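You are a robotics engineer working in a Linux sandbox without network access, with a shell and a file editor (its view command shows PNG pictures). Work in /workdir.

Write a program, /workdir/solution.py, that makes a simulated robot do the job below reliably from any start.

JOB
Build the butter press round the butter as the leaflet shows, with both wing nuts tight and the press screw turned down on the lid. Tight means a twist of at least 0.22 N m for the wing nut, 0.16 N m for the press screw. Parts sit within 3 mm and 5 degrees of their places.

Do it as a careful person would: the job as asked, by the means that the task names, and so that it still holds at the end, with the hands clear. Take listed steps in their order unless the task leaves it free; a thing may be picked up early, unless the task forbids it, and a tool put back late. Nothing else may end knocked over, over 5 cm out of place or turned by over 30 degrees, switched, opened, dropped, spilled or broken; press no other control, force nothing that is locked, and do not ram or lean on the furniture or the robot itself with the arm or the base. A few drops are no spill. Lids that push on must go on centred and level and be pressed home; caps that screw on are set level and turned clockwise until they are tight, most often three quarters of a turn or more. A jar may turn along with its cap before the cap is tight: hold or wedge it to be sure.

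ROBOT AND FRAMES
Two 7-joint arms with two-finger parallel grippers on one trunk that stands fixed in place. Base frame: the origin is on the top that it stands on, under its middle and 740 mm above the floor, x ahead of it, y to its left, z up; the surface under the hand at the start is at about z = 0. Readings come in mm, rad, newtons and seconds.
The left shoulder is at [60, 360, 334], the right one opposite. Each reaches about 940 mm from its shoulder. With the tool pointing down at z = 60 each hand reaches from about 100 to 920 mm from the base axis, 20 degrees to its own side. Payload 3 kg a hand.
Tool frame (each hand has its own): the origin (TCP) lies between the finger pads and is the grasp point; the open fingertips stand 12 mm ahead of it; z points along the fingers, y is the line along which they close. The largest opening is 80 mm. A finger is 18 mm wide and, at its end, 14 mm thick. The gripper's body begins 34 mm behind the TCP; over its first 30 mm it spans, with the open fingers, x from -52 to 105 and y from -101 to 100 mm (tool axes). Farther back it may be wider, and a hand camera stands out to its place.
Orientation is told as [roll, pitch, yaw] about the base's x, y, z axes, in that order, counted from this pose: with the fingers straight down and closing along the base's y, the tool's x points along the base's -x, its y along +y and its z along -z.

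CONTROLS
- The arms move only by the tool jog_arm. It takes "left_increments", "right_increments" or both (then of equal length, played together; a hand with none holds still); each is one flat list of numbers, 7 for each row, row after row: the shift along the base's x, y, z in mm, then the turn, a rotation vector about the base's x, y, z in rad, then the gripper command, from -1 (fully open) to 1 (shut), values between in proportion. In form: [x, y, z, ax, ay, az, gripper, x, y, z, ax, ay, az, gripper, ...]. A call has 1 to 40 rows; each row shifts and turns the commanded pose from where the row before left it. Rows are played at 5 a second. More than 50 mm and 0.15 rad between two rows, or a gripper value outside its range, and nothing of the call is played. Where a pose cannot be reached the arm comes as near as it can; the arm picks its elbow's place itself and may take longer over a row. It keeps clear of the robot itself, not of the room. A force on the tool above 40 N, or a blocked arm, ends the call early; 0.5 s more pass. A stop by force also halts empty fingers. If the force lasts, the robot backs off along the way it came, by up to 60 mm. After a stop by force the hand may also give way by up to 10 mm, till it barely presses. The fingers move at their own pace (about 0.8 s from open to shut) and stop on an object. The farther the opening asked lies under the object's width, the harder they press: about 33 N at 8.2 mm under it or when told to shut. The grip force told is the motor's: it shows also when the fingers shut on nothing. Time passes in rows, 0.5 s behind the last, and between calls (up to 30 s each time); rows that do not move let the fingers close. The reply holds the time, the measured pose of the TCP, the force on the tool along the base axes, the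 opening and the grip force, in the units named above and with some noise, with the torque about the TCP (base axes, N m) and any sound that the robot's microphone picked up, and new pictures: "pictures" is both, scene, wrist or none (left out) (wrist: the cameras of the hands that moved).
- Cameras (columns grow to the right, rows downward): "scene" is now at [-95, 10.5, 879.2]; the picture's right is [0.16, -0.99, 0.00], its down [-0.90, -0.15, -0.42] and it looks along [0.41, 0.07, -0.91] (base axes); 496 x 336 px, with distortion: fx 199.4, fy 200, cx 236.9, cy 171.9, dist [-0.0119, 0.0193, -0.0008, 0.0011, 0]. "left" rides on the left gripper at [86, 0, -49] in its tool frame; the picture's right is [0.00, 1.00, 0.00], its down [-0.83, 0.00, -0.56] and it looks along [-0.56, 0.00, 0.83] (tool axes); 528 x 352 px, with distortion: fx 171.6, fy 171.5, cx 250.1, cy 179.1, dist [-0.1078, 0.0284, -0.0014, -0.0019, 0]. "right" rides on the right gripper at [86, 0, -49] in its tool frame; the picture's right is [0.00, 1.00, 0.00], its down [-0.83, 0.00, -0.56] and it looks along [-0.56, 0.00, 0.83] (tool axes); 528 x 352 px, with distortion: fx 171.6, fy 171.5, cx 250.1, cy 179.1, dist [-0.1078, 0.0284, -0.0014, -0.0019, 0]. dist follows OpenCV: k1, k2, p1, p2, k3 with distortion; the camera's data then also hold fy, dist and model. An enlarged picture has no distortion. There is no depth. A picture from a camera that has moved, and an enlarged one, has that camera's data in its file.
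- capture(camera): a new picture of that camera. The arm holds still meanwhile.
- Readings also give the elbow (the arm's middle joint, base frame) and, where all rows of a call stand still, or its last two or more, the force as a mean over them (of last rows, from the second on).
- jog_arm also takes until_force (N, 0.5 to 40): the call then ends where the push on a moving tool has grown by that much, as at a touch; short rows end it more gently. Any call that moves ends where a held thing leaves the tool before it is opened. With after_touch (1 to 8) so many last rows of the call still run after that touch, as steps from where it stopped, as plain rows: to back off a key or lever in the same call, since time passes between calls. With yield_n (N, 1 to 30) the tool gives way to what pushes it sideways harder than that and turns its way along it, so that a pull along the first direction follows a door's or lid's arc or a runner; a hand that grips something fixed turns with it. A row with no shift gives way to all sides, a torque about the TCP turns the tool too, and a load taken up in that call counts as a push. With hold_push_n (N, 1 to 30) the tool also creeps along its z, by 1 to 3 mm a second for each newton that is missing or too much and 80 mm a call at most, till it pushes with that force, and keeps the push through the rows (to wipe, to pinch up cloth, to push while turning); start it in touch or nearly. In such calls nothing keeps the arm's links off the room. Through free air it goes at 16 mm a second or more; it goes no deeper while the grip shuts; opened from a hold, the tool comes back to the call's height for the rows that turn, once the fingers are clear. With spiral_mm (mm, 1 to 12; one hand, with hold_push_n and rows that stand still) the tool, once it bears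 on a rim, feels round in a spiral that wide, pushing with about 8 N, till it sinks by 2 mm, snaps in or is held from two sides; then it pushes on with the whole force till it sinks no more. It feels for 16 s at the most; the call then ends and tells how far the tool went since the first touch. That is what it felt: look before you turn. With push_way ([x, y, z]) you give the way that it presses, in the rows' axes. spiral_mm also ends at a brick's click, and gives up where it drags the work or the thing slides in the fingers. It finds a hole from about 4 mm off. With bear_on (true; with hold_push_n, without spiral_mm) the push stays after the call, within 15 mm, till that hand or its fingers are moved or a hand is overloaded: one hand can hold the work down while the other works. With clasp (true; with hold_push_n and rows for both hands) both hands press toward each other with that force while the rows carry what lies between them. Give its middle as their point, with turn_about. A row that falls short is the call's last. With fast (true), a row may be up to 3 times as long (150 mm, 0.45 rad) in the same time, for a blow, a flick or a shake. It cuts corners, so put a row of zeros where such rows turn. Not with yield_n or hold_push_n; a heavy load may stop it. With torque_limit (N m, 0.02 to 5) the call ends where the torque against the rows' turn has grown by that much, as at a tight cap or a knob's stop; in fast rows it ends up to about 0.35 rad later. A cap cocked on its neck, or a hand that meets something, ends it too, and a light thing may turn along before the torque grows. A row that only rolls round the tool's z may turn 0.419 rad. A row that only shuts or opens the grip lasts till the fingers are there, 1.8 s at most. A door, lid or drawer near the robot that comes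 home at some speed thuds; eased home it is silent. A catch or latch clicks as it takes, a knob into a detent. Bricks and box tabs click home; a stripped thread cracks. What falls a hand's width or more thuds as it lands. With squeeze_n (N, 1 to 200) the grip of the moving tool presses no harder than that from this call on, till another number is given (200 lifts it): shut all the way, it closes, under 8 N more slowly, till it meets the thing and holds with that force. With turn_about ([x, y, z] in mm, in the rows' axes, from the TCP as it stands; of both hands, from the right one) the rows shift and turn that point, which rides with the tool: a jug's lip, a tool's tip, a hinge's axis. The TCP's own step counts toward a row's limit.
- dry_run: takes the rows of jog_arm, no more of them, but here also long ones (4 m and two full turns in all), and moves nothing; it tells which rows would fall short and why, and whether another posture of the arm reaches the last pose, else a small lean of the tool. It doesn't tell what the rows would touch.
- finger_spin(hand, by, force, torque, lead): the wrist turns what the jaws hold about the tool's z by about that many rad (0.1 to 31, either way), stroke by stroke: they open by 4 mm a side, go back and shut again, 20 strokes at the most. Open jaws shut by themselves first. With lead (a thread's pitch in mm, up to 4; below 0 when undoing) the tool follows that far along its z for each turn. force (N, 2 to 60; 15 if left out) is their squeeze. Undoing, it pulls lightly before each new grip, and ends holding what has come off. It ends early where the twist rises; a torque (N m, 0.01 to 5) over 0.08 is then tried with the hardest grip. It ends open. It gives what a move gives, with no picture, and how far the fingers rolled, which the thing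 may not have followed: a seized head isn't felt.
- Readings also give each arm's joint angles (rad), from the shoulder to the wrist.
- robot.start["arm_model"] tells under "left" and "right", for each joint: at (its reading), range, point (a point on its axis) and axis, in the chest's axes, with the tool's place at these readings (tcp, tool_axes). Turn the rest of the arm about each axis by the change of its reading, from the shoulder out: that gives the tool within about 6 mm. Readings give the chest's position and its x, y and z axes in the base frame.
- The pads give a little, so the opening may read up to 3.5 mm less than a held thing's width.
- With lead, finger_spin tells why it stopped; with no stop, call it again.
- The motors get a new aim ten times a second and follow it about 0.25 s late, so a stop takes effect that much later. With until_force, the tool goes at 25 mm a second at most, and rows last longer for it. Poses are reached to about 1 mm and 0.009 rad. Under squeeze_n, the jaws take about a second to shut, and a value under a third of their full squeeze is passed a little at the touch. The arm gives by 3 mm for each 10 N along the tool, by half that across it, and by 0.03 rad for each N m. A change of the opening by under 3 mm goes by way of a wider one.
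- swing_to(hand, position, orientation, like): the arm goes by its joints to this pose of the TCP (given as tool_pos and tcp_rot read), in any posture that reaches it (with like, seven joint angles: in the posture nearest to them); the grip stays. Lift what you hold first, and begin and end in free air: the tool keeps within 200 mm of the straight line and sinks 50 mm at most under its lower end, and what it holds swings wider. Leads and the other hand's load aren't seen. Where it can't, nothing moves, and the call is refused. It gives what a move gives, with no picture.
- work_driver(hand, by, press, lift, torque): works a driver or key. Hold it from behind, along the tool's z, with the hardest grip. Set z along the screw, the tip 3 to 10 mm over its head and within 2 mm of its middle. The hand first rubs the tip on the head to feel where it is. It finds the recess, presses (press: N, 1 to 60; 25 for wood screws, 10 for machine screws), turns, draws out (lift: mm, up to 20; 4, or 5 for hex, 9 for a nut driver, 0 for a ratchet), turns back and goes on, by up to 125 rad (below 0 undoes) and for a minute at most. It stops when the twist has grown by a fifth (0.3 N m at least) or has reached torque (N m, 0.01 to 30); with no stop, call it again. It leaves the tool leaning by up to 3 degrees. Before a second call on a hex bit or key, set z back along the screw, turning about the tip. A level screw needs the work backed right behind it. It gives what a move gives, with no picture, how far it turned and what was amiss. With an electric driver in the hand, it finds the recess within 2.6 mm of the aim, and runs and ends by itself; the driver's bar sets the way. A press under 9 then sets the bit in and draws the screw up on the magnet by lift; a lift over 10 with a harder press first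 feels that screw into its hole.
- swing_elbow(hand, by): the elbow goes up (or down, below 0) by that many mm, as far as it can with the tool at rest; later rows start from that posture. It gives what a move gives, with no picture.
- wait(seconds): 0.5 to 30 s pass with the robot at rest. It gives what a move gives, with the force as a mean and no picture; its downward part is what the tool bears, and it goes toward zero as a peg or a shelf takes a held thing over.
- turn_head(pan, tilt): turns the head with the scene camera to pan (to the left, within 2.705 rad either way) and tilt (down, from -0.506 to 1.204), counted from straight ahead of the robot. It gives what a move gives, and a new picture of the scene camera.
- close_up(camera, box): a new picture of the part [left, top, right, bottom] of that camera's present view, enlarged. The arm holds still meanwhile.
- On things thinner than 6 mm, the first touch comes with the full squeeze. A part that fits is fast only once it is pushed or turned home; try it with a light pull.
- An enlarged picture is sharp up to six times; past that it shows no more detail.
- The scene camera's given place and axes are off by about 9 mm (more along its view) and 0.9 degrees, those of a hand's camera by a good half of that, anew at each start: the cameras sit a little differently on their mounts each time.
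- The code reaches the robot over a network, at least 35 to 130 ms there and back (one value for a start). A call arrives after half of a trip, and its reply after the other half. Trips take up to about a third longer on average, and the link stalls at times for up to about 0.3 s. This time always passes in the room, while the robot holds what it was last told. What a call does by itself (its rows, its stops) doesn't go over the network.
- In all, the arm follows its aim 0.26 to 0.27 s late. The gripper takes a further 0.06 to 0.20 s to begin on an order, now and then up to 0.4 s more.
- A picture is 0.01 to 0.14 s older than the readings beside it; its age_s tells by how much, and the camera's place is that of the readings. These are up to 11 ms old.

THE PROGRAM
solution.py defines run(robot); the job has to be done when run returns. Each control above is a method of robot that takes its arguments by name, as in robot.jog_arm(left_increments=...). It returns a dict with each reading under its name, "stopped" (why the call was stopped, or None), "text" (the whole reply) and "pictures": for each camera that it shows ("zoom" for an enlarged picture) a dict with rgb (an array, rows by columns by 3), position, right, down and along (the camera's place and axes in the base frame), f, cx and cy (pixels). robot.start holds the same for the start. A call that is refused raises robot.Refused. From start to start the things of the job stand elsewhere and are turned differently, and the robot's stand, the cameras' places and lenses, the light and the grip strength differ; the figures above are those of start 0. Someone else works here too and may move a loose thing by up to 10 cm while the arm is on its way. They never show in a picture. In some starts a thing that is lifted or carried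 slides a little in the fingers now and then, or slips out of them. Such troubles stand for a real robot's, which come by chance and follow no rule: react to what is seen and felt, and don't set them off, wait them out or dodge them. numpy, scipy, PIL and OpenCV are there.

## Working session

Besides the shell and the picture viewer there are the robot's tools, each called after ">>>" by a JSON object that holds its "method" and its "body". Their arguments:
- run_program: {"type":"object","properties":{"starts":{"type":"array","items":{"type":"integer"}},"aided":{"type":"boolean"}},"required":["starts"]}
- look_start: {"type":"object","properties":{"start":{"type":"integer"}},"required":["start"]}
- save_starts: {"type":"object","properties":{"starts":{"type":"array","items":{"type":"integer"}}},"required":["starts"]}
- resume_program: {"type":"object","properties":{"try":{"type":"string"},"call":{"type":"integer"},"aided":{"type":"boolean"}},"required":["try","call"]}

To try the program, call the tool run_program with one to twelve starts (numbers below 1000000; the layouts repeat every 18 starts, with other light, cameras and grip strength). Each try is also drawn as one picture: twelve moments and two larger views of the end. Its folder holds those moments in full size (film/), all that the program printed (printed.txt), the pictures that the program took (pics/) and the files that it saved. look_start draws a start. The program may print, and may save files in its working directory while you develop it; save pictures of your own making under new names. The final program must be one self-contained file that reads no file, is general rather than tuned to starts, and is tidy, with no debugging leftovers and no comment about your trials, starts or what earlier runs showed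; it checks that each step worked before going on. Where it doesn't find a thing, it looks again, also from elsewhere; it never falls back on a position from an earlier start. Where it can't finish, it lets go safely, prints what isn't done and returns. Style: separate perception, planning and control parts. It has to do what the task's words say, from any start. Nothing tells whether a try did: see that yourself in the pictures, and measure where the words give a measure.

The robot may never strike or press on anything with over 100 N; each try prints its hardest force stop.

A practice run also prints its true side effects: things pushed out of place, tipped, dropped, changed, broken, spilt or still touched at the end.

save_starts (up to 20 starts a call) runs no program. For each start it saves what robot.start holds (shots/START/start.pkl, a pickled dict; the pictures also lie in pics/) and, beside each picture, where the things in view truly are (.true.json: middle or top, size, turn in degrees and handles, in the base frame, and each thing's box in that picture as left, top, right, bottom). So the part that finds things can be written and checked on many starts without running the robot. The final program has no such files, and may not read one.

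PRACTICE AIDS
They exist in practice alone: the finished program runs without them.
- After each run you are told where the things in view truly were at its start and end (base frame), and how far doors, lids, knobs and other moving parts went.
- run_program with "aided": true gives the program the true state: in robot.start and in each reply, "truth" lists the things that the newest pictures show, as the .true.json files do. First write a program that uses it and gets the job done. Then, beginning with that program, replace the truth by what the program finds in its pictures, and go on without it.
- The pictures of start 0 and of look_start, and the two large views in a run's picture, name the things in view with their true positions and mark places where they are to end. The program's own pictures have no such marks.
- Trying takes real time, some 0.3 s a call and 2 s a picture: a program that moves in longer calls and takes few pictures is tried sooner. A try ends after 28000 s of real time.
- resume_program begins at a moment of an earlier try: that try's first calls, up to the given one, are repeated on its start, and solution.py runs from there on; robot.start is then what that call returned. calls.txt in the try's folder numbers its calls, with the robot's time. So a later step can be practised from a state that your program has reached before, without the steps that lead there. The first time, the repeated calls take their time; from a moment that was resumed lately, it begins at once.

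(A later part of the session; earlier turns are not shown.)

>>> {"method": "run_program", "body": {"starts": [120,122,123,125,119,114,124,110], "aided": true}}

```text
start 120: the program ran to its end; ended at 282 s after 132 calls; force stops 0; side effects: none; picture: runs/030_start120/film.png
truly, at the start (base frame, mm): press board middle [271.0, 67.0, 79.0], turned -104.0 degrees; pattern plate middle [215.0, 288.0, 9.0], turned -128.0 degrees; butter block middle [239.0, 474.0, 24.0], turned -73.0 degrees; long mould side middle [413.0, 338.0, 45.0], turned -110.0 degrees; short mould end middle [474.0, -168.0, 40.0], turned -100.0 degrees; brass clamp middle [216.0, -133.0, 18.0], turned -98.0 degrees; long mould side middle [461.0, 320.0, 45.0], turned -110.0 degrees; short mould end middle [464.0, -228.0, 40.0], turned -100.0 degrees; brass clamp middle [183.0, -180.0, 18.0], turned -95.0 degrees; pressing lid middle [319.0, -257.0, 17.0], turned -86.0 degrees; crossbar middle [455.0, 80.0, 11.0], turned -101.0 degrees; wing nut middle [157.0, -242.0, 11.0], turned -96.0 degrees; wing nut middle [340.0, -354.0, 11.0], turned -79.0 degrees; press screw middle [454.0, -285.0, 44.0], turned -100.0 degrees; grooved block middle [437.0, 329.0, 9.0], turned -110.0 degrees; holding block middle [464.0, -228.0, 12.0], turned -100.0 degrees
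truly, at the end (base frame, mm): press board middle [271.0, 67.0, 79.0], turned -104.0 degrees; pattern plate middle [271.0, 67.0, 31.0], turned -105.0 degrees; butter block middle [239.0, 474.0, 24.0], turned -73.0 degrees; long mould side middle [413.0, 338.0, 45.0], turned -110.0 degrees; short mould end middle [474.0, -168.0, 40.0], turned -100.0 degrees; brass clamp middle [216.0, -133.0, 18.0], turned -98.0 degrees; long mould side middle [461.0, 320.0, 45.0], turned -110.0 degrees; short mould end middle [464.0, -228.0, 40.0], turned -100.0 degrees; brass clamp middle [183.0, -180.0, 18.0], turned -95.0 degrees; pressing lid middle [319.0, -257.0, 17.0], turned -86.0 degrees; crossbar middle [455.0, 80.0, 11.0], turned -101.0 degrees; wing nut middle [157.0, -242.0, 11.0], turned -96.0 degrees; wing nut middle [340.0, -354.0, 11.0], turned -79.0 degrees; press screw middle [454.0, -285.0, 44.0], turned -100.0 degrees; grooved block middle [437.0, 329.0, 9.0], turned -110.0 degrees; butter dish middle [239.0, 474.0, 5.0], turned -73.0 degrees
Trouble: the butter was not found.
Trouble: no hand can bring the butter to its place.
Trouble: no hand can bring the butter to its place.
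Trouble: no hand can bring the butter to its place.
Trouble: no hand can bring the butter to its place.
FAILED Trouble('it was tried too often')

start 122: the program ran to its end; ended at 341 s after 135 calls; force stops 0; side effects: none; picture: runs/030_start122/film.png
truly, at the start (base frame, mm): press board middle [301.0, 50.0, 79.0], turned -71.0 degrees; pattern plate middle [179.0, 279.0, 9.0], turned -115.0 degrees; butter block middle [258.0, 458.0, 24.0], turned -112.0 degrees; long mould side middle [401.0, 424.0, 45.0], turned -102.0 degrees; short mould end middle [463.0, -210.0, 40.0], turned -87.0 degrees; brass clamp middle [298.0, -132.0, 18.0], turned -99.0 degrees; long mould side middle [452.0, 413.0, 45.0], turned -102.0 degrees; short mould end middle [466.0, -270.0, 40.0], turned -87.0 degrees; brass clamp middle [256.0, -190.0, 18.0], turned -86.0 degrees; pressing lid middle [326.0, -280.0, 17.0], turned -90.0 degrees; crossbar middle [470.0, -11.0, 11.0], turned -87.0 degrees; wing nut middle [196.0, -140.0, 11.0], turned -113.0 degrees; wing nut middle [167.0, -223.0, 11.0], turned -54.0 degrees; press screw middle [469.0, -328.0, 44.0], turned -87.0 degrees; grooved block middle [426.0, 419.0, 9.0], turned -102.0 degrees; leaflet middle [619.0, 70.0, 133.0], turned -87.0 degrees
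truly, at the end (base frame, mm): press board middle [301.0, 50.0, 79.0], turned -71.0 degrees; pattern plate middle [179.0, 279.0, 9.0], turned -115.0 degrees; butter block middle [258.0, 458.0, 24.0], turned -112.0 degrees; long mould side middle [401.0, 424.0, 45.0], turned -102.0 degrees; short mould end middle [463.0, -210.0, 40.0], turned -87.0 degrees; brass clamp middle [298.0, -132.0, 18.0], turned -99.0 degrees; long mould side middle [452.0, 413.0, 45.0], turned -102.0 degrees; short mould end middle [466.0, -270.0, 40.0], turned -87.0 degrees; brass clamp middle [256.0, -190.0, 18.0], turned -86.0 degrees; pressing lid middle [326.0, -280.0, 17.0], turned -90.0 degrees; crossbar middle [470.0, -11.0, 11.0], turned -87.0 degrees; wing nut middle [196.0, -140.0, 11.0], turned -113.0 degrees; wing nut middle [167.0, -223.0, 11.0], turned -54.0 degrees; grooved block middle [426.0, 419.0, 9.0], turned -102.0 degrees; butter dish middle [258.0, 458.0, 5.0], turned -112.0 degrees; leaflet middle [619.0, 70.0, 133.0], turned -87.0 degrees
Trouble: no hand can bring the plate to its place.
Trouble: no hand can bring the plate to its place.
Trouble: no hand can bring the plate to its place.
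Trouble: no hand can bring the plate to its place.
Trouble: no hand can bring the plate to its place.
FAILED Trouble('it was tried too often')

start 123: the program ran to its end; ended at 456 s after 135 calls; force stops 0; side effects: none; picture: runs/030_start123/film.png
truly, at the start (base frame, mm): press board middle [294.0, 45.0, 79.0], turned -88.0 degrees; pattern plate middle [193.0, 299.0, 9.0], turned -68.0 degrees; butter block middle [298.0, 456.0, 24.0], turned -96.0 degrees; long mould side middle [399.0, 377.0, 45.0], turned -87.0 degrees; short mould end middle [472.0, -157.0, 40.0], turned -99.0 degrees; brass clamp middle [339.0, -139.0, 18.0], turned -85.0 degrees; long mould side middle [451.0, 380.0, 45.0], turned -87.0 degrees; short mould end middle [462.0, -216.0, 40.0], turned -99.0 degrees; brass clamp middle [228.0, -187.0, 18.0], turned -102.0 degrees; pressing lid middle [348.0, -255.0, 17.0], turned -96.0 degrees; crossbar middle [457.0, 143.0, 11.0], turned -94.0 degrees; wing nut middle [150.0, -245.0, 11.0], turned -105.0 degrees; wing nut middle [259.0, -333.0, 11.0], turned -82.0 degrees; press screw middle [453.0, -274.0, 44.0], turned -99.0 degrees; grooved block middle [425.0, 379.0, 9.0], turned -87.0 degrees; leaflet middle [638.0, 70.0, 133.0], turned -90.0 degrees
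truly, at the end (base frame, mm): press board middle [294.0, 45.0, 79.0], turned -88.0 degrees; pattern plate middle [193.0, 299.0, 9.0], turned -68.0 degrees; butter block middle [298.0, 456.0, 24.0], turned -96.0 degrees; long mould side middle [399.0, 377.0, 45.0], turned -87.0 degrees; short mould end middle [472.0, -157.0, 40.0], turned -99.0 degrees; brass clamp middle [339.0, -139.0, 18.0], turned -85.0 degrees; long mould side middle [451.0, 380.0, 45.0], turned -87.0 degrees; brass clamp middle [228.0, -187.0, 18.0], turned -102.0 degrees; pressing lid middle [348.0, -255.0, 17.0], turned -96.0 degrees; crossbar middle [457.0, 143.0, 11.0], turned -94.0 degrees; wing nut middle [150.0, -245.0, 11.0], turned -105.0 degrees; wing nut middle [259.0, -333.0, 11.0], turned -82.0 degrees; grooved block middle [425.0, 379.0, 9.0], turned -87.0 degrees; butter dish middle [298.0, 456.0, 5.0], turned -96.0 degrees; leaflet middle [638.0, 70.0, 133.0], turned -90.0 degrees
Trouble: no hand can bring the plate to its place.
Trouble: no hand can bring the plate to its place.
Trouble: no hand can bring the plate to its place.
Trouble: no hand can bring the plate to its place.
Trouble: no hand can bring the plate to its place.
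FAILED Trouble('it was tried too often')

start 125: the program ran to its end; ended at 1126 s after 542 calls; force stops 0; side effects: none; picture: runs/030_start125/film.png
truly, at the start (base frame, mm): press board middle [334.0, 89.0, 79.0], turned -90.0 degrees; pattern plate middle [194.0, 291.0, 9.0], turned -67.0 degrees; butter block middle [263.0, 479.0, 24.0], turned -113.0 degrees; long mould side middle [392.0, 342.0, 45.0], turned -85.0 degrees; short mould end middle [443.0, -121.0, 40.0], turned -73.0 degrees; brass clamp middle [193.0, -40.0, 18.0], turned -76.0 degrees; long mould side middle [444.0, 347.0, 45.0], turned -85.0 degrees; short mould end middle [460.0, -179.0, 40.0], turned -73.0 degrees; brass clamp middle [184.0, -178.0, 18.0], turned -121.0 degrees; pressing lid middle [323.0, -275.0, 17.0], turned -95.0 degrees; crossbar middle [442.0, 110.0, 11.0], turned -90.0 degrees; wing nut middle [188.0, -257.0, 11.0], turned -116.0 degrees; wing nut middle [222.0, -329.0, 11.0], turned -90.0 degrees; press screw middle [477.0, -234.0, 44.0], turned -73.0 degrees; holding block middle [460.0, -179.0, 12.0], turned -73.0 degrees; grooved block middle [418.0, 345.0, 9.0], turned -85.0 degrees
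truly, at the end (base frame, mm): press board middle [334.0, 89.0, 79.0], turned -90.0 degrees; long mould side middle [368.0, 89.0, 55.0], turned 90.0 degrees; short mould end middle [333.0, 145.0, 60.0], turned -90.0 degrees; brass clamp middle [334.0, 19.0, 82.0], turned -90.0 degrees; long mould side middle [299.0, 89.0, 55.0], turned -90.0 degrees; short mould end middle [333.0, 33.0, 60.0], turned -90.0 degrees; brass clamp middle [332.0, 159.0, 82.0], turned -90.0 degrees; pressing lid middle [333.0, 89.0, 97.0], turned -90.0 degrees; crossbar middle [333.0, 89.0, 137.0], turned 91.0 degrees; wing nut middle [334.0, -19.0, 157.0], turned -67.0 degrees; wing nut middle [333.0, 197.0, 157.0], turned 53.0 degrees; press screw middle [333.0, 89.0, 150.0], turned -85.0 degrees

start 119: the program ran to its end; ended at 486 s after 218 calls; force stops 2, the hardest at 40 N; side effects: none; picture: runs/030_start119/film.png
truly, at the start (base frame, mm): press board middle [312.0, 38.0, 79.0], turned -88.0 degrees; pattern plate middle [162.0, 231.0, 9.0], turned -111.0 degrees; butter block middle [245.0, 459.0, 24.0], turned -77.0 degrees; long mould side middle [427.0, 371.0, 45.0], turned -72.0 degrees; short mould end middle [461.0, -213.0, 40.0], turned -87.0 degrees; brass clamp middle [277.0, -131.0, 18.0], turned -90.0 degrees; long mould side middle [477.0, 387.0, 45.0], turned -72.0 degrees; short mould end middle [464.0, -273.0, 40.0], turned -87.0 degrees; brass clamp middle [313.0, -192.0, 18.0], turned -90.0 degrees; pressing lid middle [338.0, -288.0, 17.0], turned -93.0 degrees; crossbar middle [464.0, 110.0, 11.0], turned -92.0 degrees; wing nut middle [211.0, -275.0, 11.0], turned -102.0 degrees; wing nut middle [271.0, -340.0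, 11.0], turned -86.0 degrees; press screw middle [467.0, -331.0, 44.0], turned -87.0 degrees; leaflet middle [638.0, 70.0, 133.0], turned -90.0 degrees; holding block middle [464.0, -273.0, 12.0], turned -87.0 degrees
truly, at the end (base frame, mm): press board middle [312.0, 38.0, 79.0], turned -88.0 degrees; pattern plate middle [313.0, 38.0, 31.0], turned -88.0 degrees; butter block middle [245.0, 459.0, 24.0], turned -77.0 degrees; long mould side middle [427.0, 371.0, 45.0], turned -72.0 degrees; short mould end middle [461.0, -213.0, 40.0], turned -87.0 degrees; brass clamp middle [277.0, -131.0, 18.0], turned -90.0 degrees; long mould side middle [477.0, 387.0, 45.0], turned -72.0 degrees; short mould end middle [464.0, -273.0, 40.0], turned -87.0 degrees; brass clamp middle [313.0, -192.0, 18.0], turned -90.0 degrees; pressing lid middle [338.0, -288.0, 17.0], turned -93.0 degrees; crossbar middle [458.0, 131.0, 11.0], turned -95.0 degrees; wing nut middle [211.0, -275.0, 11.0], turned -102.0 degrees; wing nut middle [271.0, -340.0, 11.0], turned -86.0 degrees; press screw middle [467.0, -331.0, 44.0], turned -87.0 degrees; leaflet middle [638.0, 70.0, 133.0], turned -90.0 degrees; grooved block middle [452.0, 379.0, 9.0], turned -72.0 degrees
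Trouble: the crossbar is not where it was.
Trouble: the crossbar is not where it was.
Trouble: the crossbar is not where it was.
Trouble: the crossbar is not where it was.
Trouble: the crossbar is not where it was.
FAILED Trouble('it was tried too often')

start 114: the program ran to its end; ended at 1018 s after 480 calls; force stops 0; side effects: none; picture: runs/030_start114/film.png
truly, at the start (base frame, mm): press board middle [309.0, 47.0, 79.0], turned -103.0 degrees; pattern plate middle [275.0, 315.0, 9.0], turned -112.0 degrees; butter block middle [280.0, 465.0, 24.0], turned -99.0 degrees; long mould side middle [404.0, 392.0, 45.0], turned -96.0 degrees; short mould end middle [449.0, -144.0, 40.0], turned -95.0 degrees; brass clamp middle [273.0, -125.0, 18.0], turned -95.0 degrees; long mould side middle [456.0, 387.0, 45.0], turned -96.0 degrees; short mould end middle [444.0, -204.0, 40.0], turned -95.0 degrees; brass clamp middle [250.0, -164.0, 18.0], turned -90.0 degrees; pressing lid middle [343.0, -242.0, 17.0], turned -84.0 degrees; crossbar middle [462.0, 57.0, 11.0], turned -95.0 degrees; wing nut middle [140.0, -168.0, 11.0], turned -127.0 degrees; wing nut middle [390.0, -337.0, 11.0], turned -93.0 degrees; press screw middle [439.0, -262.0, 44.0], turned -95.0 degrees; grooved block middle [430.0, 389.0, 9.0], turned -96.0 degrees; leaflet middle [622.0, -7.0, 133.0], turned -87.0 degrees
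truly, at the end (base frame, mm): press board middle [309.0, 47.0, 79.0], turned -102.0 degrees; long mould side middle [275.0, 55.0, 55.0], turned -102.0 degrees; short mould end middle [296.0, -8.0, 60.0], turned -102.0 degrees; brass clamp middle [324.0, 117.0, 82.0], turned 77.0 degrees; long mould side middle [342.0, 40.0, 55.0], turned 78.0 degrees; short mould end middle [321.0, 102.0, 60.0], turned -103.0 degrees; brass clamp middle [294.0, -21.0, 82.0], turned -102.0 degrees; pressing lid middle [308.0, 48.0, 97.0], turned -102.0 degrees; crossbar middle [308.0, 48.0, 137.0], turned -102.0 degrees; wing nut middle [332.0, 153.0, 157.0], turned -82.0 degrees; wing nut middle [462.0, -327.0, 11.0], turned -79.0 degrees; press screw middle [439.0, -262.0, 44.0], turned -95.0 degrees; grooved block middle [430.0, 389.0, 9.0], turned -96.0 degrees; butter dish middle [280.0, 465.0, 5.0], turned -99.0 degrees
Trouble: the crossbar is not where it was.
Trouble: the fingers did not get the nut.
Trouble: no hand can bring the nut to its place.
Trouble: no hand can bring the nut to its place.
Trouble: no hand can bring the nut to its place.
Trouble: no hand can bring the nut to its place.
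Trouble: no hand can bring the nut to its place.
FAILED Trouble('it was tried too often')

start 124: the program ran to its end; ended at 847 s after 432 calls; force stops 1, the hardest at 40 N; side effects: none; picture: runs/030_start124/film.png
truly, at the start (base frame, mm): press board middle [283.0, 49.0, 79.0], turned -65.0 degrees; pattern plate middle [242.0, 287.0, 9.0], turned -100.0 degrees; butter block middle [243.0, 478.0, 24.0], turned -121.0 degrees; long mould side middle [388.0, 319.0, 45.0], turned -94.0 degrees; short mould end middle [469.0, -199.0, 40.0], turned -74.0 degrees; brass clamp middle [263.0, -136.0, 18.0], turned -91.0 degrees; long mould side middle [439.0, 315.0, 45.0], turned -94.0 degrees; short mould end middle [486.0, -257.0, 40.0], turned -74.0 degrees; brass clamp middle [350.0, -188.0, 18.0], turned -87.0 degrees; pressing lid middle [357.0, -318.0, 17.0], turned -114.0 degrees; crossbar middle [456.0, 20.0, 11.0], turned -89.0 degrees; wing nut middle [246.0, -256.0, 11.0], turned -117.0 degrees; wing nut middle [156.0, -231.0, 11.0], turned -114.0 degrees; press screw middle [502.0, -312.0, 44.0], turned -74.0 degrees; leaflet middle [617.0, 126.0, 133.0], turned -89.0 degrees; holding block middle [486.0, -257.0, 12.0], turned -74.0 degrees
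truly, at the end (base frame, mm): press board middle [281.0, 49.0, 79.0], turned -64.0 degrees; butter block middle [285.0, 50.0, 60.0], turned 116.0 degrees; long mould side middle [253.0, 35.0, 55.0], turned -64.0 degrees; short mould end middle [309.0, 0.0, 63.0], turned -64.0 degrees; brass clamp middle [263.0, -136.0, 18.0], turned -91.0 degrees; long mould side middle [315.0, 65.0, 55.0], turned 116.0 degrees; short mould end middle [259.0, 101.0, 63.0], turned 116.0 degrees; brass clamp middle [349.0, -188.0, 18.0], turned -84.0 degrees; pressing lid middle [357.0, -318.0, 17.0], turned -114.0 degrees; crossbar middle [441.0, 81.0, 11.0], turned -76.0 degrees; wing nut middle [246.0, -256.0, 11.0], turned -117.0 degrees; wing nut middle [156.0, -231.0, 11.0], turned -114.0 degrees; press screw middle [502.0, -312.0, 44.0], turned -74.0 degrees; holding block middle [486.0, -257.0, 12.0], turned -74.0 degrees; copper hopper middle [244.0, -475.0, 21.0], turned -90.0 degrees; leaflet middle [617.0, 126.0, 133.0], turned -89.0 degrees
Trouble: the part slipped out of the fingers.
Trouble: the crossbar is not where it was.
Trouble: the press is not where it was.
Trouble: the press is not where it was.
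Trouble: the press is not where it was.
Trouble: the press is not where it was.
Trouble: the press is not where it was.
FAILED Trouble('it was tried too often')

start 110: the program ran to its end; ended at 248 s after 121 calls; force stops 0; side effects: none; picture: runs/030_start110/film.png
truly, at the start (base frame, mm): press board middle [278.0, 52.0, 79.0], turned -89.0 degrees; pattern plate middle [269.0, 290.0, 9.0], turned -98.0 degrees; butter block middle [241.0, 462.0, 24.0], turned -66.0 degrees; long mould side middle [414.0, 376.0, 45.0], turned -99.0 degrees; short mould end middle [470.0, -197.0, 40.0], turned -65.0 degrees; brass clamp middle [345.0, -125.0, 18.0], turned -82.0 degrees; long mould side middle [466.0, 369.0, 45.0], turned -99.0 degrees; short mould end middle [495.0, -252.0, 40.0], turned -65.0 degrees; brass clamp middle [185.0, -158.0, 18.0], turned -64.0 degrees; pressing lid middle [353.0, -243.0, 17.0], turned -97.0 degrees; crossbar middle [432.0, 101.0, 11.0], turned -68.0 degrees; wing nut middle [186.0, -235.0, 11.0], turned -86.0 degrees; wing nut middle [328.0, -360.0, 11.0], turned -83.0 degrees; press screw middle [519.0, -305.0, 44.0], turned -65.0 degrees; holding block middle [495.0, -252.0, 12.0], turned -65.0 degrees; grooved block middle [440.0, 372.0, 9.0], turned -99.0 degrees
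truly, at the end (base frame, mm): press board middle [278.0, 52.0, 79.0], turned -89.0 degrees; pattern plate middle [279.0, 52.0, 31.0], turned -89.0 degrees; butter block middle [241.0, 462.0, 24.0], turned -66.0 degrees; long mould side middle [414.0, 376.0, 45.0], turned -99.0 degrees; short mould end middle [470.0, -197.0, 40.0], turned -65.0 degrees; brass clamp middle [345.0, -125.0, 18.0], turned -82.0 degrees; long mould side middle [466.0, 369.0, 45.0], turned -99.0 degrees; short mould end middle [495.0, -252.0, 40.0], turned -65.0 degrees; brass clamp middle [185.0, -158.0, 18.0], turned -64.0 degrees; pressing lid middle [353.0, -243.0, 17.0], turned -97.0 degrees; crossbar middle [432.0, 101.0, 11.0], turned -68.0 degrees; wing nut middle [186.0, -235.0, 11.0], turned -86.0 degrees; wing nut middle [328.0, -360.0, 11.0], turned -83.0 degrees; press screw middle [519.0, -305.0, 44.0], turned -65.0 degrees; grooved block middle [440.0, 372.0, 9.0], turned -99.0 degrees; butter dish middle [241.0, 462.0, 5.0], turned -66.0 degrees
Trouble: the butter was not found.
Trouble: the butter was not found.
Trouble: the butter was not found.
Trouble: the butter was not found.
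Trouble: the butter was not found.
FAILED Trouble('it was tried too often')
```

```bash
cd /workdir && ls && wc -l src/* && cat lg && ls runs 2>/dev/null | tail -5
```

```text
allplan
ba1.py
ba2.py
ba3.py
ba4.py
build.py
dev.py
dev_reach.py
dv.py
e1.py
e2.py
e3.py
e4.py
ed.py
kin.py
lg
lib.py
mont.py
pics
runs
scenes.py
shots
solution.py
src
start0
t1.py
t10.py
t11.py
t12.py
t13.py
t14.py
t15.py
t16.py
t17.py
t18.py
t2.py
t3.py
t4.py
t5.py
t6.py
t7.py
t8.py
t9.py
tmp
vis0.py
vv.py
x1.py
x2.py
x3.py
x4.py
x5.py
x6.py
x7.py
x8.py
x9.py
xlib.py
  209 src/a_geometry.py
  162 src/b_kit.py
  343 src/c_perception.py
  489 src/d_planning.py
  201 src/e_control.py
  373 src/f_job.py
 1777 total
#!/bin/bash
# lg RUN [from-call] [to-call] [width]
d=$(ls -d /workdir/runs/$1 /workdir/runs/$1* 2>/dev/null | head -1)
grep -v -E ' (detect|found) ' $d/log.txt | awk -v a=${2:-0} -v b=${3:-99999} '($1+0>=a && $1+0<=b) || /^[A-Za-z<]/' | grep -v -E "dry ok|^  File|^    +[~^a-z]|CHECKPOINT|Traceback" | cut -c1-${4:-230}
030_start120
030_start122
030_start123
030_start124
030_start125
```

```bash
cd /workdir && cat src/a_geometry.py src/b_kit.py
```

```text
"""Builds the butter press round the butter, step by step as its leaflet shows.

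Lengths are in mm, angles in rad, and poses are 4 x 4 matrices in the base frame.
The file has five parts: geometry, the kit, perception, planning and control,
and at the end the job itself.
"""
import functools
import heapq
import itertools
from dataclasses import dataclass, field

import cv2
import numpy as np
from scipy.spatial.transform import Rotation

# ======================================================================================
# Geometry
# ======================================================================================

UP = np.array([0.0, 0.0, 1.0])


def shift(x=0.0, y=0.0, z=0.0):
    pose = np.eye(4)
    pose[:3, 3] = x, y, z
    return pose


def turn(x=0.0, y=0.0, z=0.0):
    """The pose that turns by the rotation vector (x, y, z)."""
    pose = np.eye(4)
    pose[:3, :3] = cv2.Rodrigues(np.array([x, y, z], float))[0]
    return pose


def turn_about(point, angle):
    """The pose that turns about an upright axis through a point."""
    return shift(*point) @ turn(z=angle) @ shift(*-point)


def inverse(pose):
    result = np.eye(4)
    result[:3, :3] = pose[:3, :3].T
    result[:3, 3] = -pose[:3, :3].T @ pose[:3, 3]
    return result


def apply(pose, points):
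    return np.asarray(points, float) @ pose[:3, :3].T + pose[:3, 3]


def rotation_vector(pose):
    return Rotation.from_matrix(pose[:3, :3]).as_rotvec()


def difference(start, end):
    """Shift and rotation vector, in base axes, that lead from one pose to another."""
    return np.r_[end[:3, 3] - start[:3, 3], rotation_vector(end[:3, :3] @ start[:3, :3].T)]


def advance(pose, step):
    """The opposite of difference."""
    result = turn(*step[3:]) @ pose
    result[:3, 3] = pose[:3, 3] + step[:3]
    return result


def heading(pose):
    return float(np.arctan2(pose[1, 0], pose[0, 0]))


def wrap(angle):
    return (angle + np.pi) % (2 * np.pi) - np.pi


def unit(vectors):
    return vectors / (np.linalg.norm(vectors, axis=-1, keepdims=True) + 1e-12)


def norm(vector):
    return float(np.linalg.norm(vector))


def lean(pose):
    """How far a pose's z is from upright."""
    return float(np.arccos(min(abs(pose[2, 2]), 1)))


def levelled(pose, height):
    return shift(*pose[:2, 3], height) @ turn(z=heading(pose))


DOWN = np.diag([-1.0, 1.0, -1.0, 1.0])       # the tool at roll, pitch and yaw of zero


class Shape:
    """A rigid thing: solid boxes and upright cylinders, and the edges a camera can follow."""

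    SPACING = 3.0

    def __init__(self):
        self.boxes, self.cylinders = [], []
        self.points, self.tangents = np.zeros((0, 3)), np.zeros((0, 3))

    def _add_edge(self, points, tangents):
        self.points = np.vstack([self.points, points])
        self.tangents = np.vstack([self.tangents, unit(tangents)])

    def line(self, start, end):
        start, span = np.array(start, float), np.subtract(end, start)
        count = int(np.clip(norm(span) / self.SPACING, 3, 24))
        steps = np.linspace(0, 1, count + 2)[1:-1, None]
        self._add_edge(start + steps * span, np.tile(span, (count, 1)))
        return self

    def loop(self, corners):
        for start, end in zip(corners, corners[1:] + corners[:1]):
            self.line(start, end)
        return self

    def rectangle(self, x, y, z):
        return self.loop([(x[0], y[0], z), (x[1], y[0], z), (x[1], y[1], z), (x[0], y[1], z)])

    def circle(self, x, y, z, radius):
        angles = np.linspace(0, 2 * np.pi, int(np.clip(4 * radius, 18, 40)), endpoint=False)
        outward = np.c_[np.cos(angles), np.sin(angles), 0 * angles]
        self._add_edge([x, y, z] + radius * outward, np.cross(UP, outward))
        return self

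    def solid(self, x, y, z):
        self.boxes.append(np.sort(np.array([x, y, z], float), axis=1).T)
        return self

    def box(self, x, y, z, chamfer=0.0):
        """A solid box with its edges; the lower ones may be chamfered."""
        self.solid(x, y, (z[0] + chamfer, z[1]))
        self.rectangle(x, y, z[1]).rectangle(x, y, z[0] + chamfer)
        for corner in itertools.product(x, y):
            self.line((*corner, z[0] + chamfer), (*corner, z[1]))
        if chamfer:
            x, y = ((low + chamfer, high - chamfer) for low, high in (sorted(x), sorted(y)))
            self.solid(x, y, z).rectangle(x, y, z[0])
        return self

    def cylinder(self, x, y, radius, z, rims=()):
        self.cylinders.append((x, y, radius, *z))
        for height in rims:
            self.circle(x, y, height, radius)
        return self

    def joined(self, other, pose):
        """This shape together with another that stands upright in it."""
        whole = Shape()
        corners = (apply(pose, list(itertools.product(*box.T))) for box in other.boxes)
        whole.boxes = self.boxes + [np.array([points.min(0), points.max(0)]) for points in corners]
        whole.cylinders = self.cylinders + [(*apply(pose, [x, y, 0])[:2], radius, low + pose[2, 3], high + pose[2, 3])
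                                            for x, y, radius, low, high in other.cylinders]
        whole._add_edge(self.points, self.tangents)
        whole._add_edge(apply(pose, other.points), other.tangents @ pose[:3, :3].T)
        return whole

    def hull_boxes(self):
        """Lower and upper corners of boxes that hold all the solids."""
        rounds = [[(x - r, y - r, low), (x + r, y + r, high)] for x, y, r, low, high in self.cylinders]
        return np.array(self.boxes + rounds, float)

    def corners(self):
        boxes = self.hull_boxes()
        return np.array(list(itertools.product(*zip(boxes[:, 0].min(0), boxes[:, 1].max(0)))))

    def centre(self):
        return self.corners().mean(0)

    def edges_from(self, eye):
        """Points and tangents of all edges, with the cylinders' outlines as seen from eye."""
        points, tangents = [self.points], [self.tangents]
        for x, y, radius, low, high in self.cylinders:
            distance = np.hypot(eye[0] - x, eye[1] - y)
            if distance > radius:
                heights = np.linspace(low, high, int(np.clip((high - low) / 2.5, 4, 14)) + 2)[1:-1]
                toward = np.arctan2(eye[1] - y, eye[0] - x)
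                for angle in toward + np.array([-1, 1]) * np.arccos(radius / distance):
                    foot = [x + radius * np.cos(angle), y + radius * np.sin(angle), 0]
                    points.append(foot + heights[:, None] * UP)
                    tangents.append(np.tile(UP, (len(heights), 1)))
        return np.vstack(points), np.vstack(tangents)

    def blocks(self, eye, points, shrink=0.2):
        """Which of the straight ways from eye to the points pass through a solid."""
        way = points - eye
        way[np.abs(way) < 1e-9] = 1e-9
        blocked = np.zeros(len(points), bool)
        for low, high in self.boxes:
            a, b = (low + shrink - eye) / way, (high - shrink - eye) / way
            blocked |= np.minimum(a, b).max(1).clip(min=0) < np.maximum(a, b).min(1).clip(max=1)
        for x, y, radius, low, high in self.cylinders:
            offset = eye[:2] - [x, y]
            square = (way[:, :2] ** 2).sum(1)
            middle = -way[:, :2] @ offset / square
            half = middle ** 2 - (offset @ offset - (radius - shrink) ** 2) / square
            half = np.sqrt(half.clip(min=0))
            a, b = (low + shrink - eye[2]) / way[:, 2], (high - shrink - eye[2]) / way[:, 2]
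            enter = np.maximum(middle - half, np.minimum(a, b)).clip(min=0)
            blocked |= enter < np.minimum(middle + half, np.maximum(a, b)).clip(max=1)
        return blocked


def span(half):
    return (-half, half)


# ======================================================================================
# The kit. A part's origin is the middle of its underside; the board's x is its long axis.
# ======================================================================================

TOP = 28.0                      # height of the board's top
RIM = TOP + 64.0                # height of the mould's rim
SHOULDER, STUD = 126.0, 158.0   # heights of the posts' shoulders and of their threaded tips
POST = 108.0                    # from the board's middle to a post

# Colours as redness, blueness and brightness against the mat (logarithms), and their spreads.
DARK_WOOD = (0.41, -0.08, -0.40), (0.12, 0.12, 0.45)
BROWN_WOOD = (0.47, -0.28, -0.25), (0.10, 0.12, 0.60)
AMBER_WOOD = (0.40, -0.28, 0.15), (0.10, 0.12, 0.40)
PALE_WOOD = (0.30, -0.17, 0.33), (0.10, 0.12, 0.35)
YELLOW = (0.23, -0.38, 0.52), (0.10, 0.15, 0.35)
BRASS = (0.35, -0.65, 0.10), (0.22, 0.33, 1.00)
WHITE = (0.16, 0.07, 0.50), (0.09, 0.10, 0.40)


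@dataclass(eq=False)
class Kind:
    """A sort of thing as it stands on the table."""
    shape: Shape
    foot: float                 # height of its underside
    patches: list               # colour, x values, y values and height of spots on its upper faces
    period: float = np.pi       # the turn after which it looks the same; 0 if it is round
    holder: str = ""            # what it comes standing in
    sockets: tuple = ()         # and where in that
    faintest: float = 0.45      # the least that its edges agree with a close view of it


@dataclass(eq=False)
class Thing:
    name: str
    shape: Shape
    pose: np.ndarray = field(default_factory=shift)
    kind: Kind = None

    def centre(self):
        return apply(self.pose, self.shape.centre())

    def surroundings(self, margin):
        """The corners of a box that leaves a margin round it."""
        corners = self.shape.corners()
        return apply(self.pose, corners + margin * np.sign(corners - self.shape.centre()) * [1, 1, 0.2])

    def at(self, pose):
        return Thing(self.name, self.shape, pose, self.kind)


def board_shape():
    shape = Shape().box(span(130), span(70), (0, TOP)).rectangle(span(35.7), span(17.6), TOP)
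    for sign in (-1, 1):
        shape.rectangle(span(78.75), (sign * 26.9, sign * 42.1), TOP)
        shape.cylinder(sign * POST, 0, 12, (TOP, TOP + 3), rims=[TOP + 3])
        shape.cylinder(sign * POST, 0, 8, (TOP + 3, SHOULDER), rims=[SHOULDER])
        shape.cylinder(sign * POST, 0, 4, (SHOULDER, STUD))
    return shape


def side_shape():
    """The grooves face the side's +y."""
    shape = Shape().solid(span(78), (-7, 2), (0, 74))
    for x in (-78, -63.5), span(49.5), (63.5, 78):
        shape.solid(x, (0, 7), (0, 74))
    half = [(78, -7), (78, 7), (63.5, 7), (63.5, 2), (49.5, 2), (49.5, 7)]
    outline = half + [(-x, y) for x, y in half[::-1]]
    for x, y in itertools.product(span(78), span(7)):
        shape.line((x, y, 2), (x, y, 74))
    return shape.loop([(x, y, 74) for x, y in outline]).rectangle(span(78), span(7), 2)


def clamp_shape():
    shape = Shape().solid(span(6.5), span(49.25), (29, 36)).rectangle(span(6.5), span(49.25), 36)
    for sign in (-1, 1):
        shape.solid(span(6.5), (sign * 42, sign * 49.25), (0, 36))
        shape.line((sign * 6.5, -42, 29), (sign * 6.5, 42, 29))
        for x in span(6.5):
            shape.line((x, sign * 49.25, 2), (x, sign * 49.25, 36)).line((x, sign * 42, 2), (x, sign * 42, 29))
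    return shape


def crossbar_shape():
    shape = Shape().box(span(125), span(17), (0, 20)).circle(0, 0, 22, 12).circle(0, 0, 22, 7)
    return shape.circle(-POST, 0, 20, 4.7).circle(POST, 0, 20, 4.7)


def nut_shape():
    shape = Shape().cylinder(0, 0, 8.9, (0.5, 13), rims=[0.5, 12.6]).circle(0, 0, 13, 4.1)
    for sign in (-1, 1):
        shape.solid((sign * 8, sign * 15), span(2), (7, 15)).solid((sign * 14, sign * 20), span(2), (13, 22))
        for y in span(2):
            wing = [(sign * x, y, z) for x, z in ((8.5, 14.5), (15, 22), (20, 22), (21, 16), (16, 9))]
            for start, end in zip(wing, wing[1:]):
                shape.line(start, end)
    return shape


def screw_shape():
    shape = Shape().cylinder(0, 0, 4.5, (0, 14), rims=[0]).cylinder(0, 0, 6, (14, 54.5))
    return shape.cylinder(0, 0, 20.5, (54.5, 70.3), rims=[54.5, 70.3])


def butter_shape():
    shape = Shape().solid(span(45), span(23), (0, 39)).rectangle(span(45.2), span(23.2), 39.2)
    for corner in itertools.product(span(45.2), span(23.2)):
        shape.line((*corner, 2), (*corner, 38))
    return shape.rectangle(span(45.2), span(23.2), 0.8)


KINDS = {
    "board": Kind(board_shape(), 0, [(DARK_WOOD, (-120, -60, 0, 60, 120), (-56, 56), TOP)]),
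    "crossbar": Kind(crossbar_shape(), 0, [(DARK_WOOD, (-90, -60, -30, 30, 60, 90), (0,), 20)]),
    "rack": Kind(Shape().box(span(90), span(48), (0, 18)), 0, [(BROWN_WOOD, (-84, 84), (-42, 0, 42), 18)]),
    "side": Kind(side_shape(), 8, [(PALE_WOOD, (-70, -35, 0, 35, 70), (0,), 74)], 2 * np.pi, "rack", [(0, 26)]),
    "block": Kind(Shape().box(span(85), span(43), (0, 24)), 0, [(BROWN_WOOD, (-78, -30, 28, 78), (-37, 37), 24)]),
    "end": Kind(Shape().box(span(6.5), span(32), (0, 64), chamfer=2), 8,
                [(PALE_WOOD, (0,), (-24, -8, 8, 24), 64)], np.pi, "block", [(-60, 0), (0, 0)]),
    "screw": Kind(screw_shape(), 8, [(DARK_WOOD, (-11, 0, 11), (-11, 0, 11), 72)], 0, "block", [(57.5, 0)], 0.3),
    "butter": Kind(butter_shape(), 4, [(YELLOW, (-35, 0, 35), (-14, 14), 40)]),
    "lid": Kind(Shape().box(span(49), span(26.5), (0, 14), chamfer=2).cylinder(0, 0, 12, (14, 34), rims=[34]), 0,
                [(PALE_WOOD, (-40, 40), (-18, 18), 14), (DARK_WOOD, (-5, 5), (-5, 5), 34)]),
    "plate": Kind(Shape().box(span(49), span(26.5), (6, 18)).solid(span(35), span(17), (0, 6)), 0,
                  [(AMBER_WOOD, (-40, 0, 40), (-18, 0, 18), 18)]),
    "clamp": Kind(clamp_shape(), 0, [(BRASS, (0,), (-40, -20, 0, 20, 40), 36)]),
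    "nut": Kind(nut_shape(), 0, [(BRASS, (0,), (-6, 6), 13), (BRASS, (-17, 17), (0,), 22),
                                 (BRASS, (-11, 11), (0,), 17)]),
}
COUNTS = {"side": 2, "end": 2, "clamp": 2, "nut": 2}
DISH = Shape().solid(span(62), span(42), (-4, 8))       # under the butter, from the butter's origin
LEAFLET_LEAN = 0.46
CLUTTER_HEIGHT = 100.0


def finger_shape(opening):
    shape = Shape()
    for sign in (-1, 1):
        for x, y, z in (9.5, (0, 14.5), (-8, 12)), (11, (7, 22), (-19, -8)), (13, (10, 27), (-34, -19)):
            shape.solid(span(x), sign * (opening / 2 + np.array(y)), z)
    return shape


HAND_BODY = (Shape().solid(span(22), span(101), (-50, -34)).solid(span(32), span(101), (-100, -50))
             .solid((-52, 0), span(15), (-76, -44))             # the plug
             .solid((0, 105), span(16), (-80, -34))             # the camera and its bracket
             .solid(span(50), span(50), (-290, -100))           # the wrist
             .solid(span(37), (-94, 0), (-160, -102)))          # and its handle
FOREARM = Shape().solid(span(52), (-55, 130), (-260, 52))
HAND_OUTLINE = [(105, 0, -50), (-52, 0, -60)] + [(x, y, -60) for x in span(28) for y in (-101, -55, 55, 101)]


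def visible_hand(opening):
    """What the hand's camera sees of its own hand."""
    return finger_shape(opening + 0.6).solid(span(23), span(101), (-70, -35))


def hand_shape(opening):
    shape = finger_shape(opening)
    shape.boxes += HAND_BODY.boxes
    return shape
```

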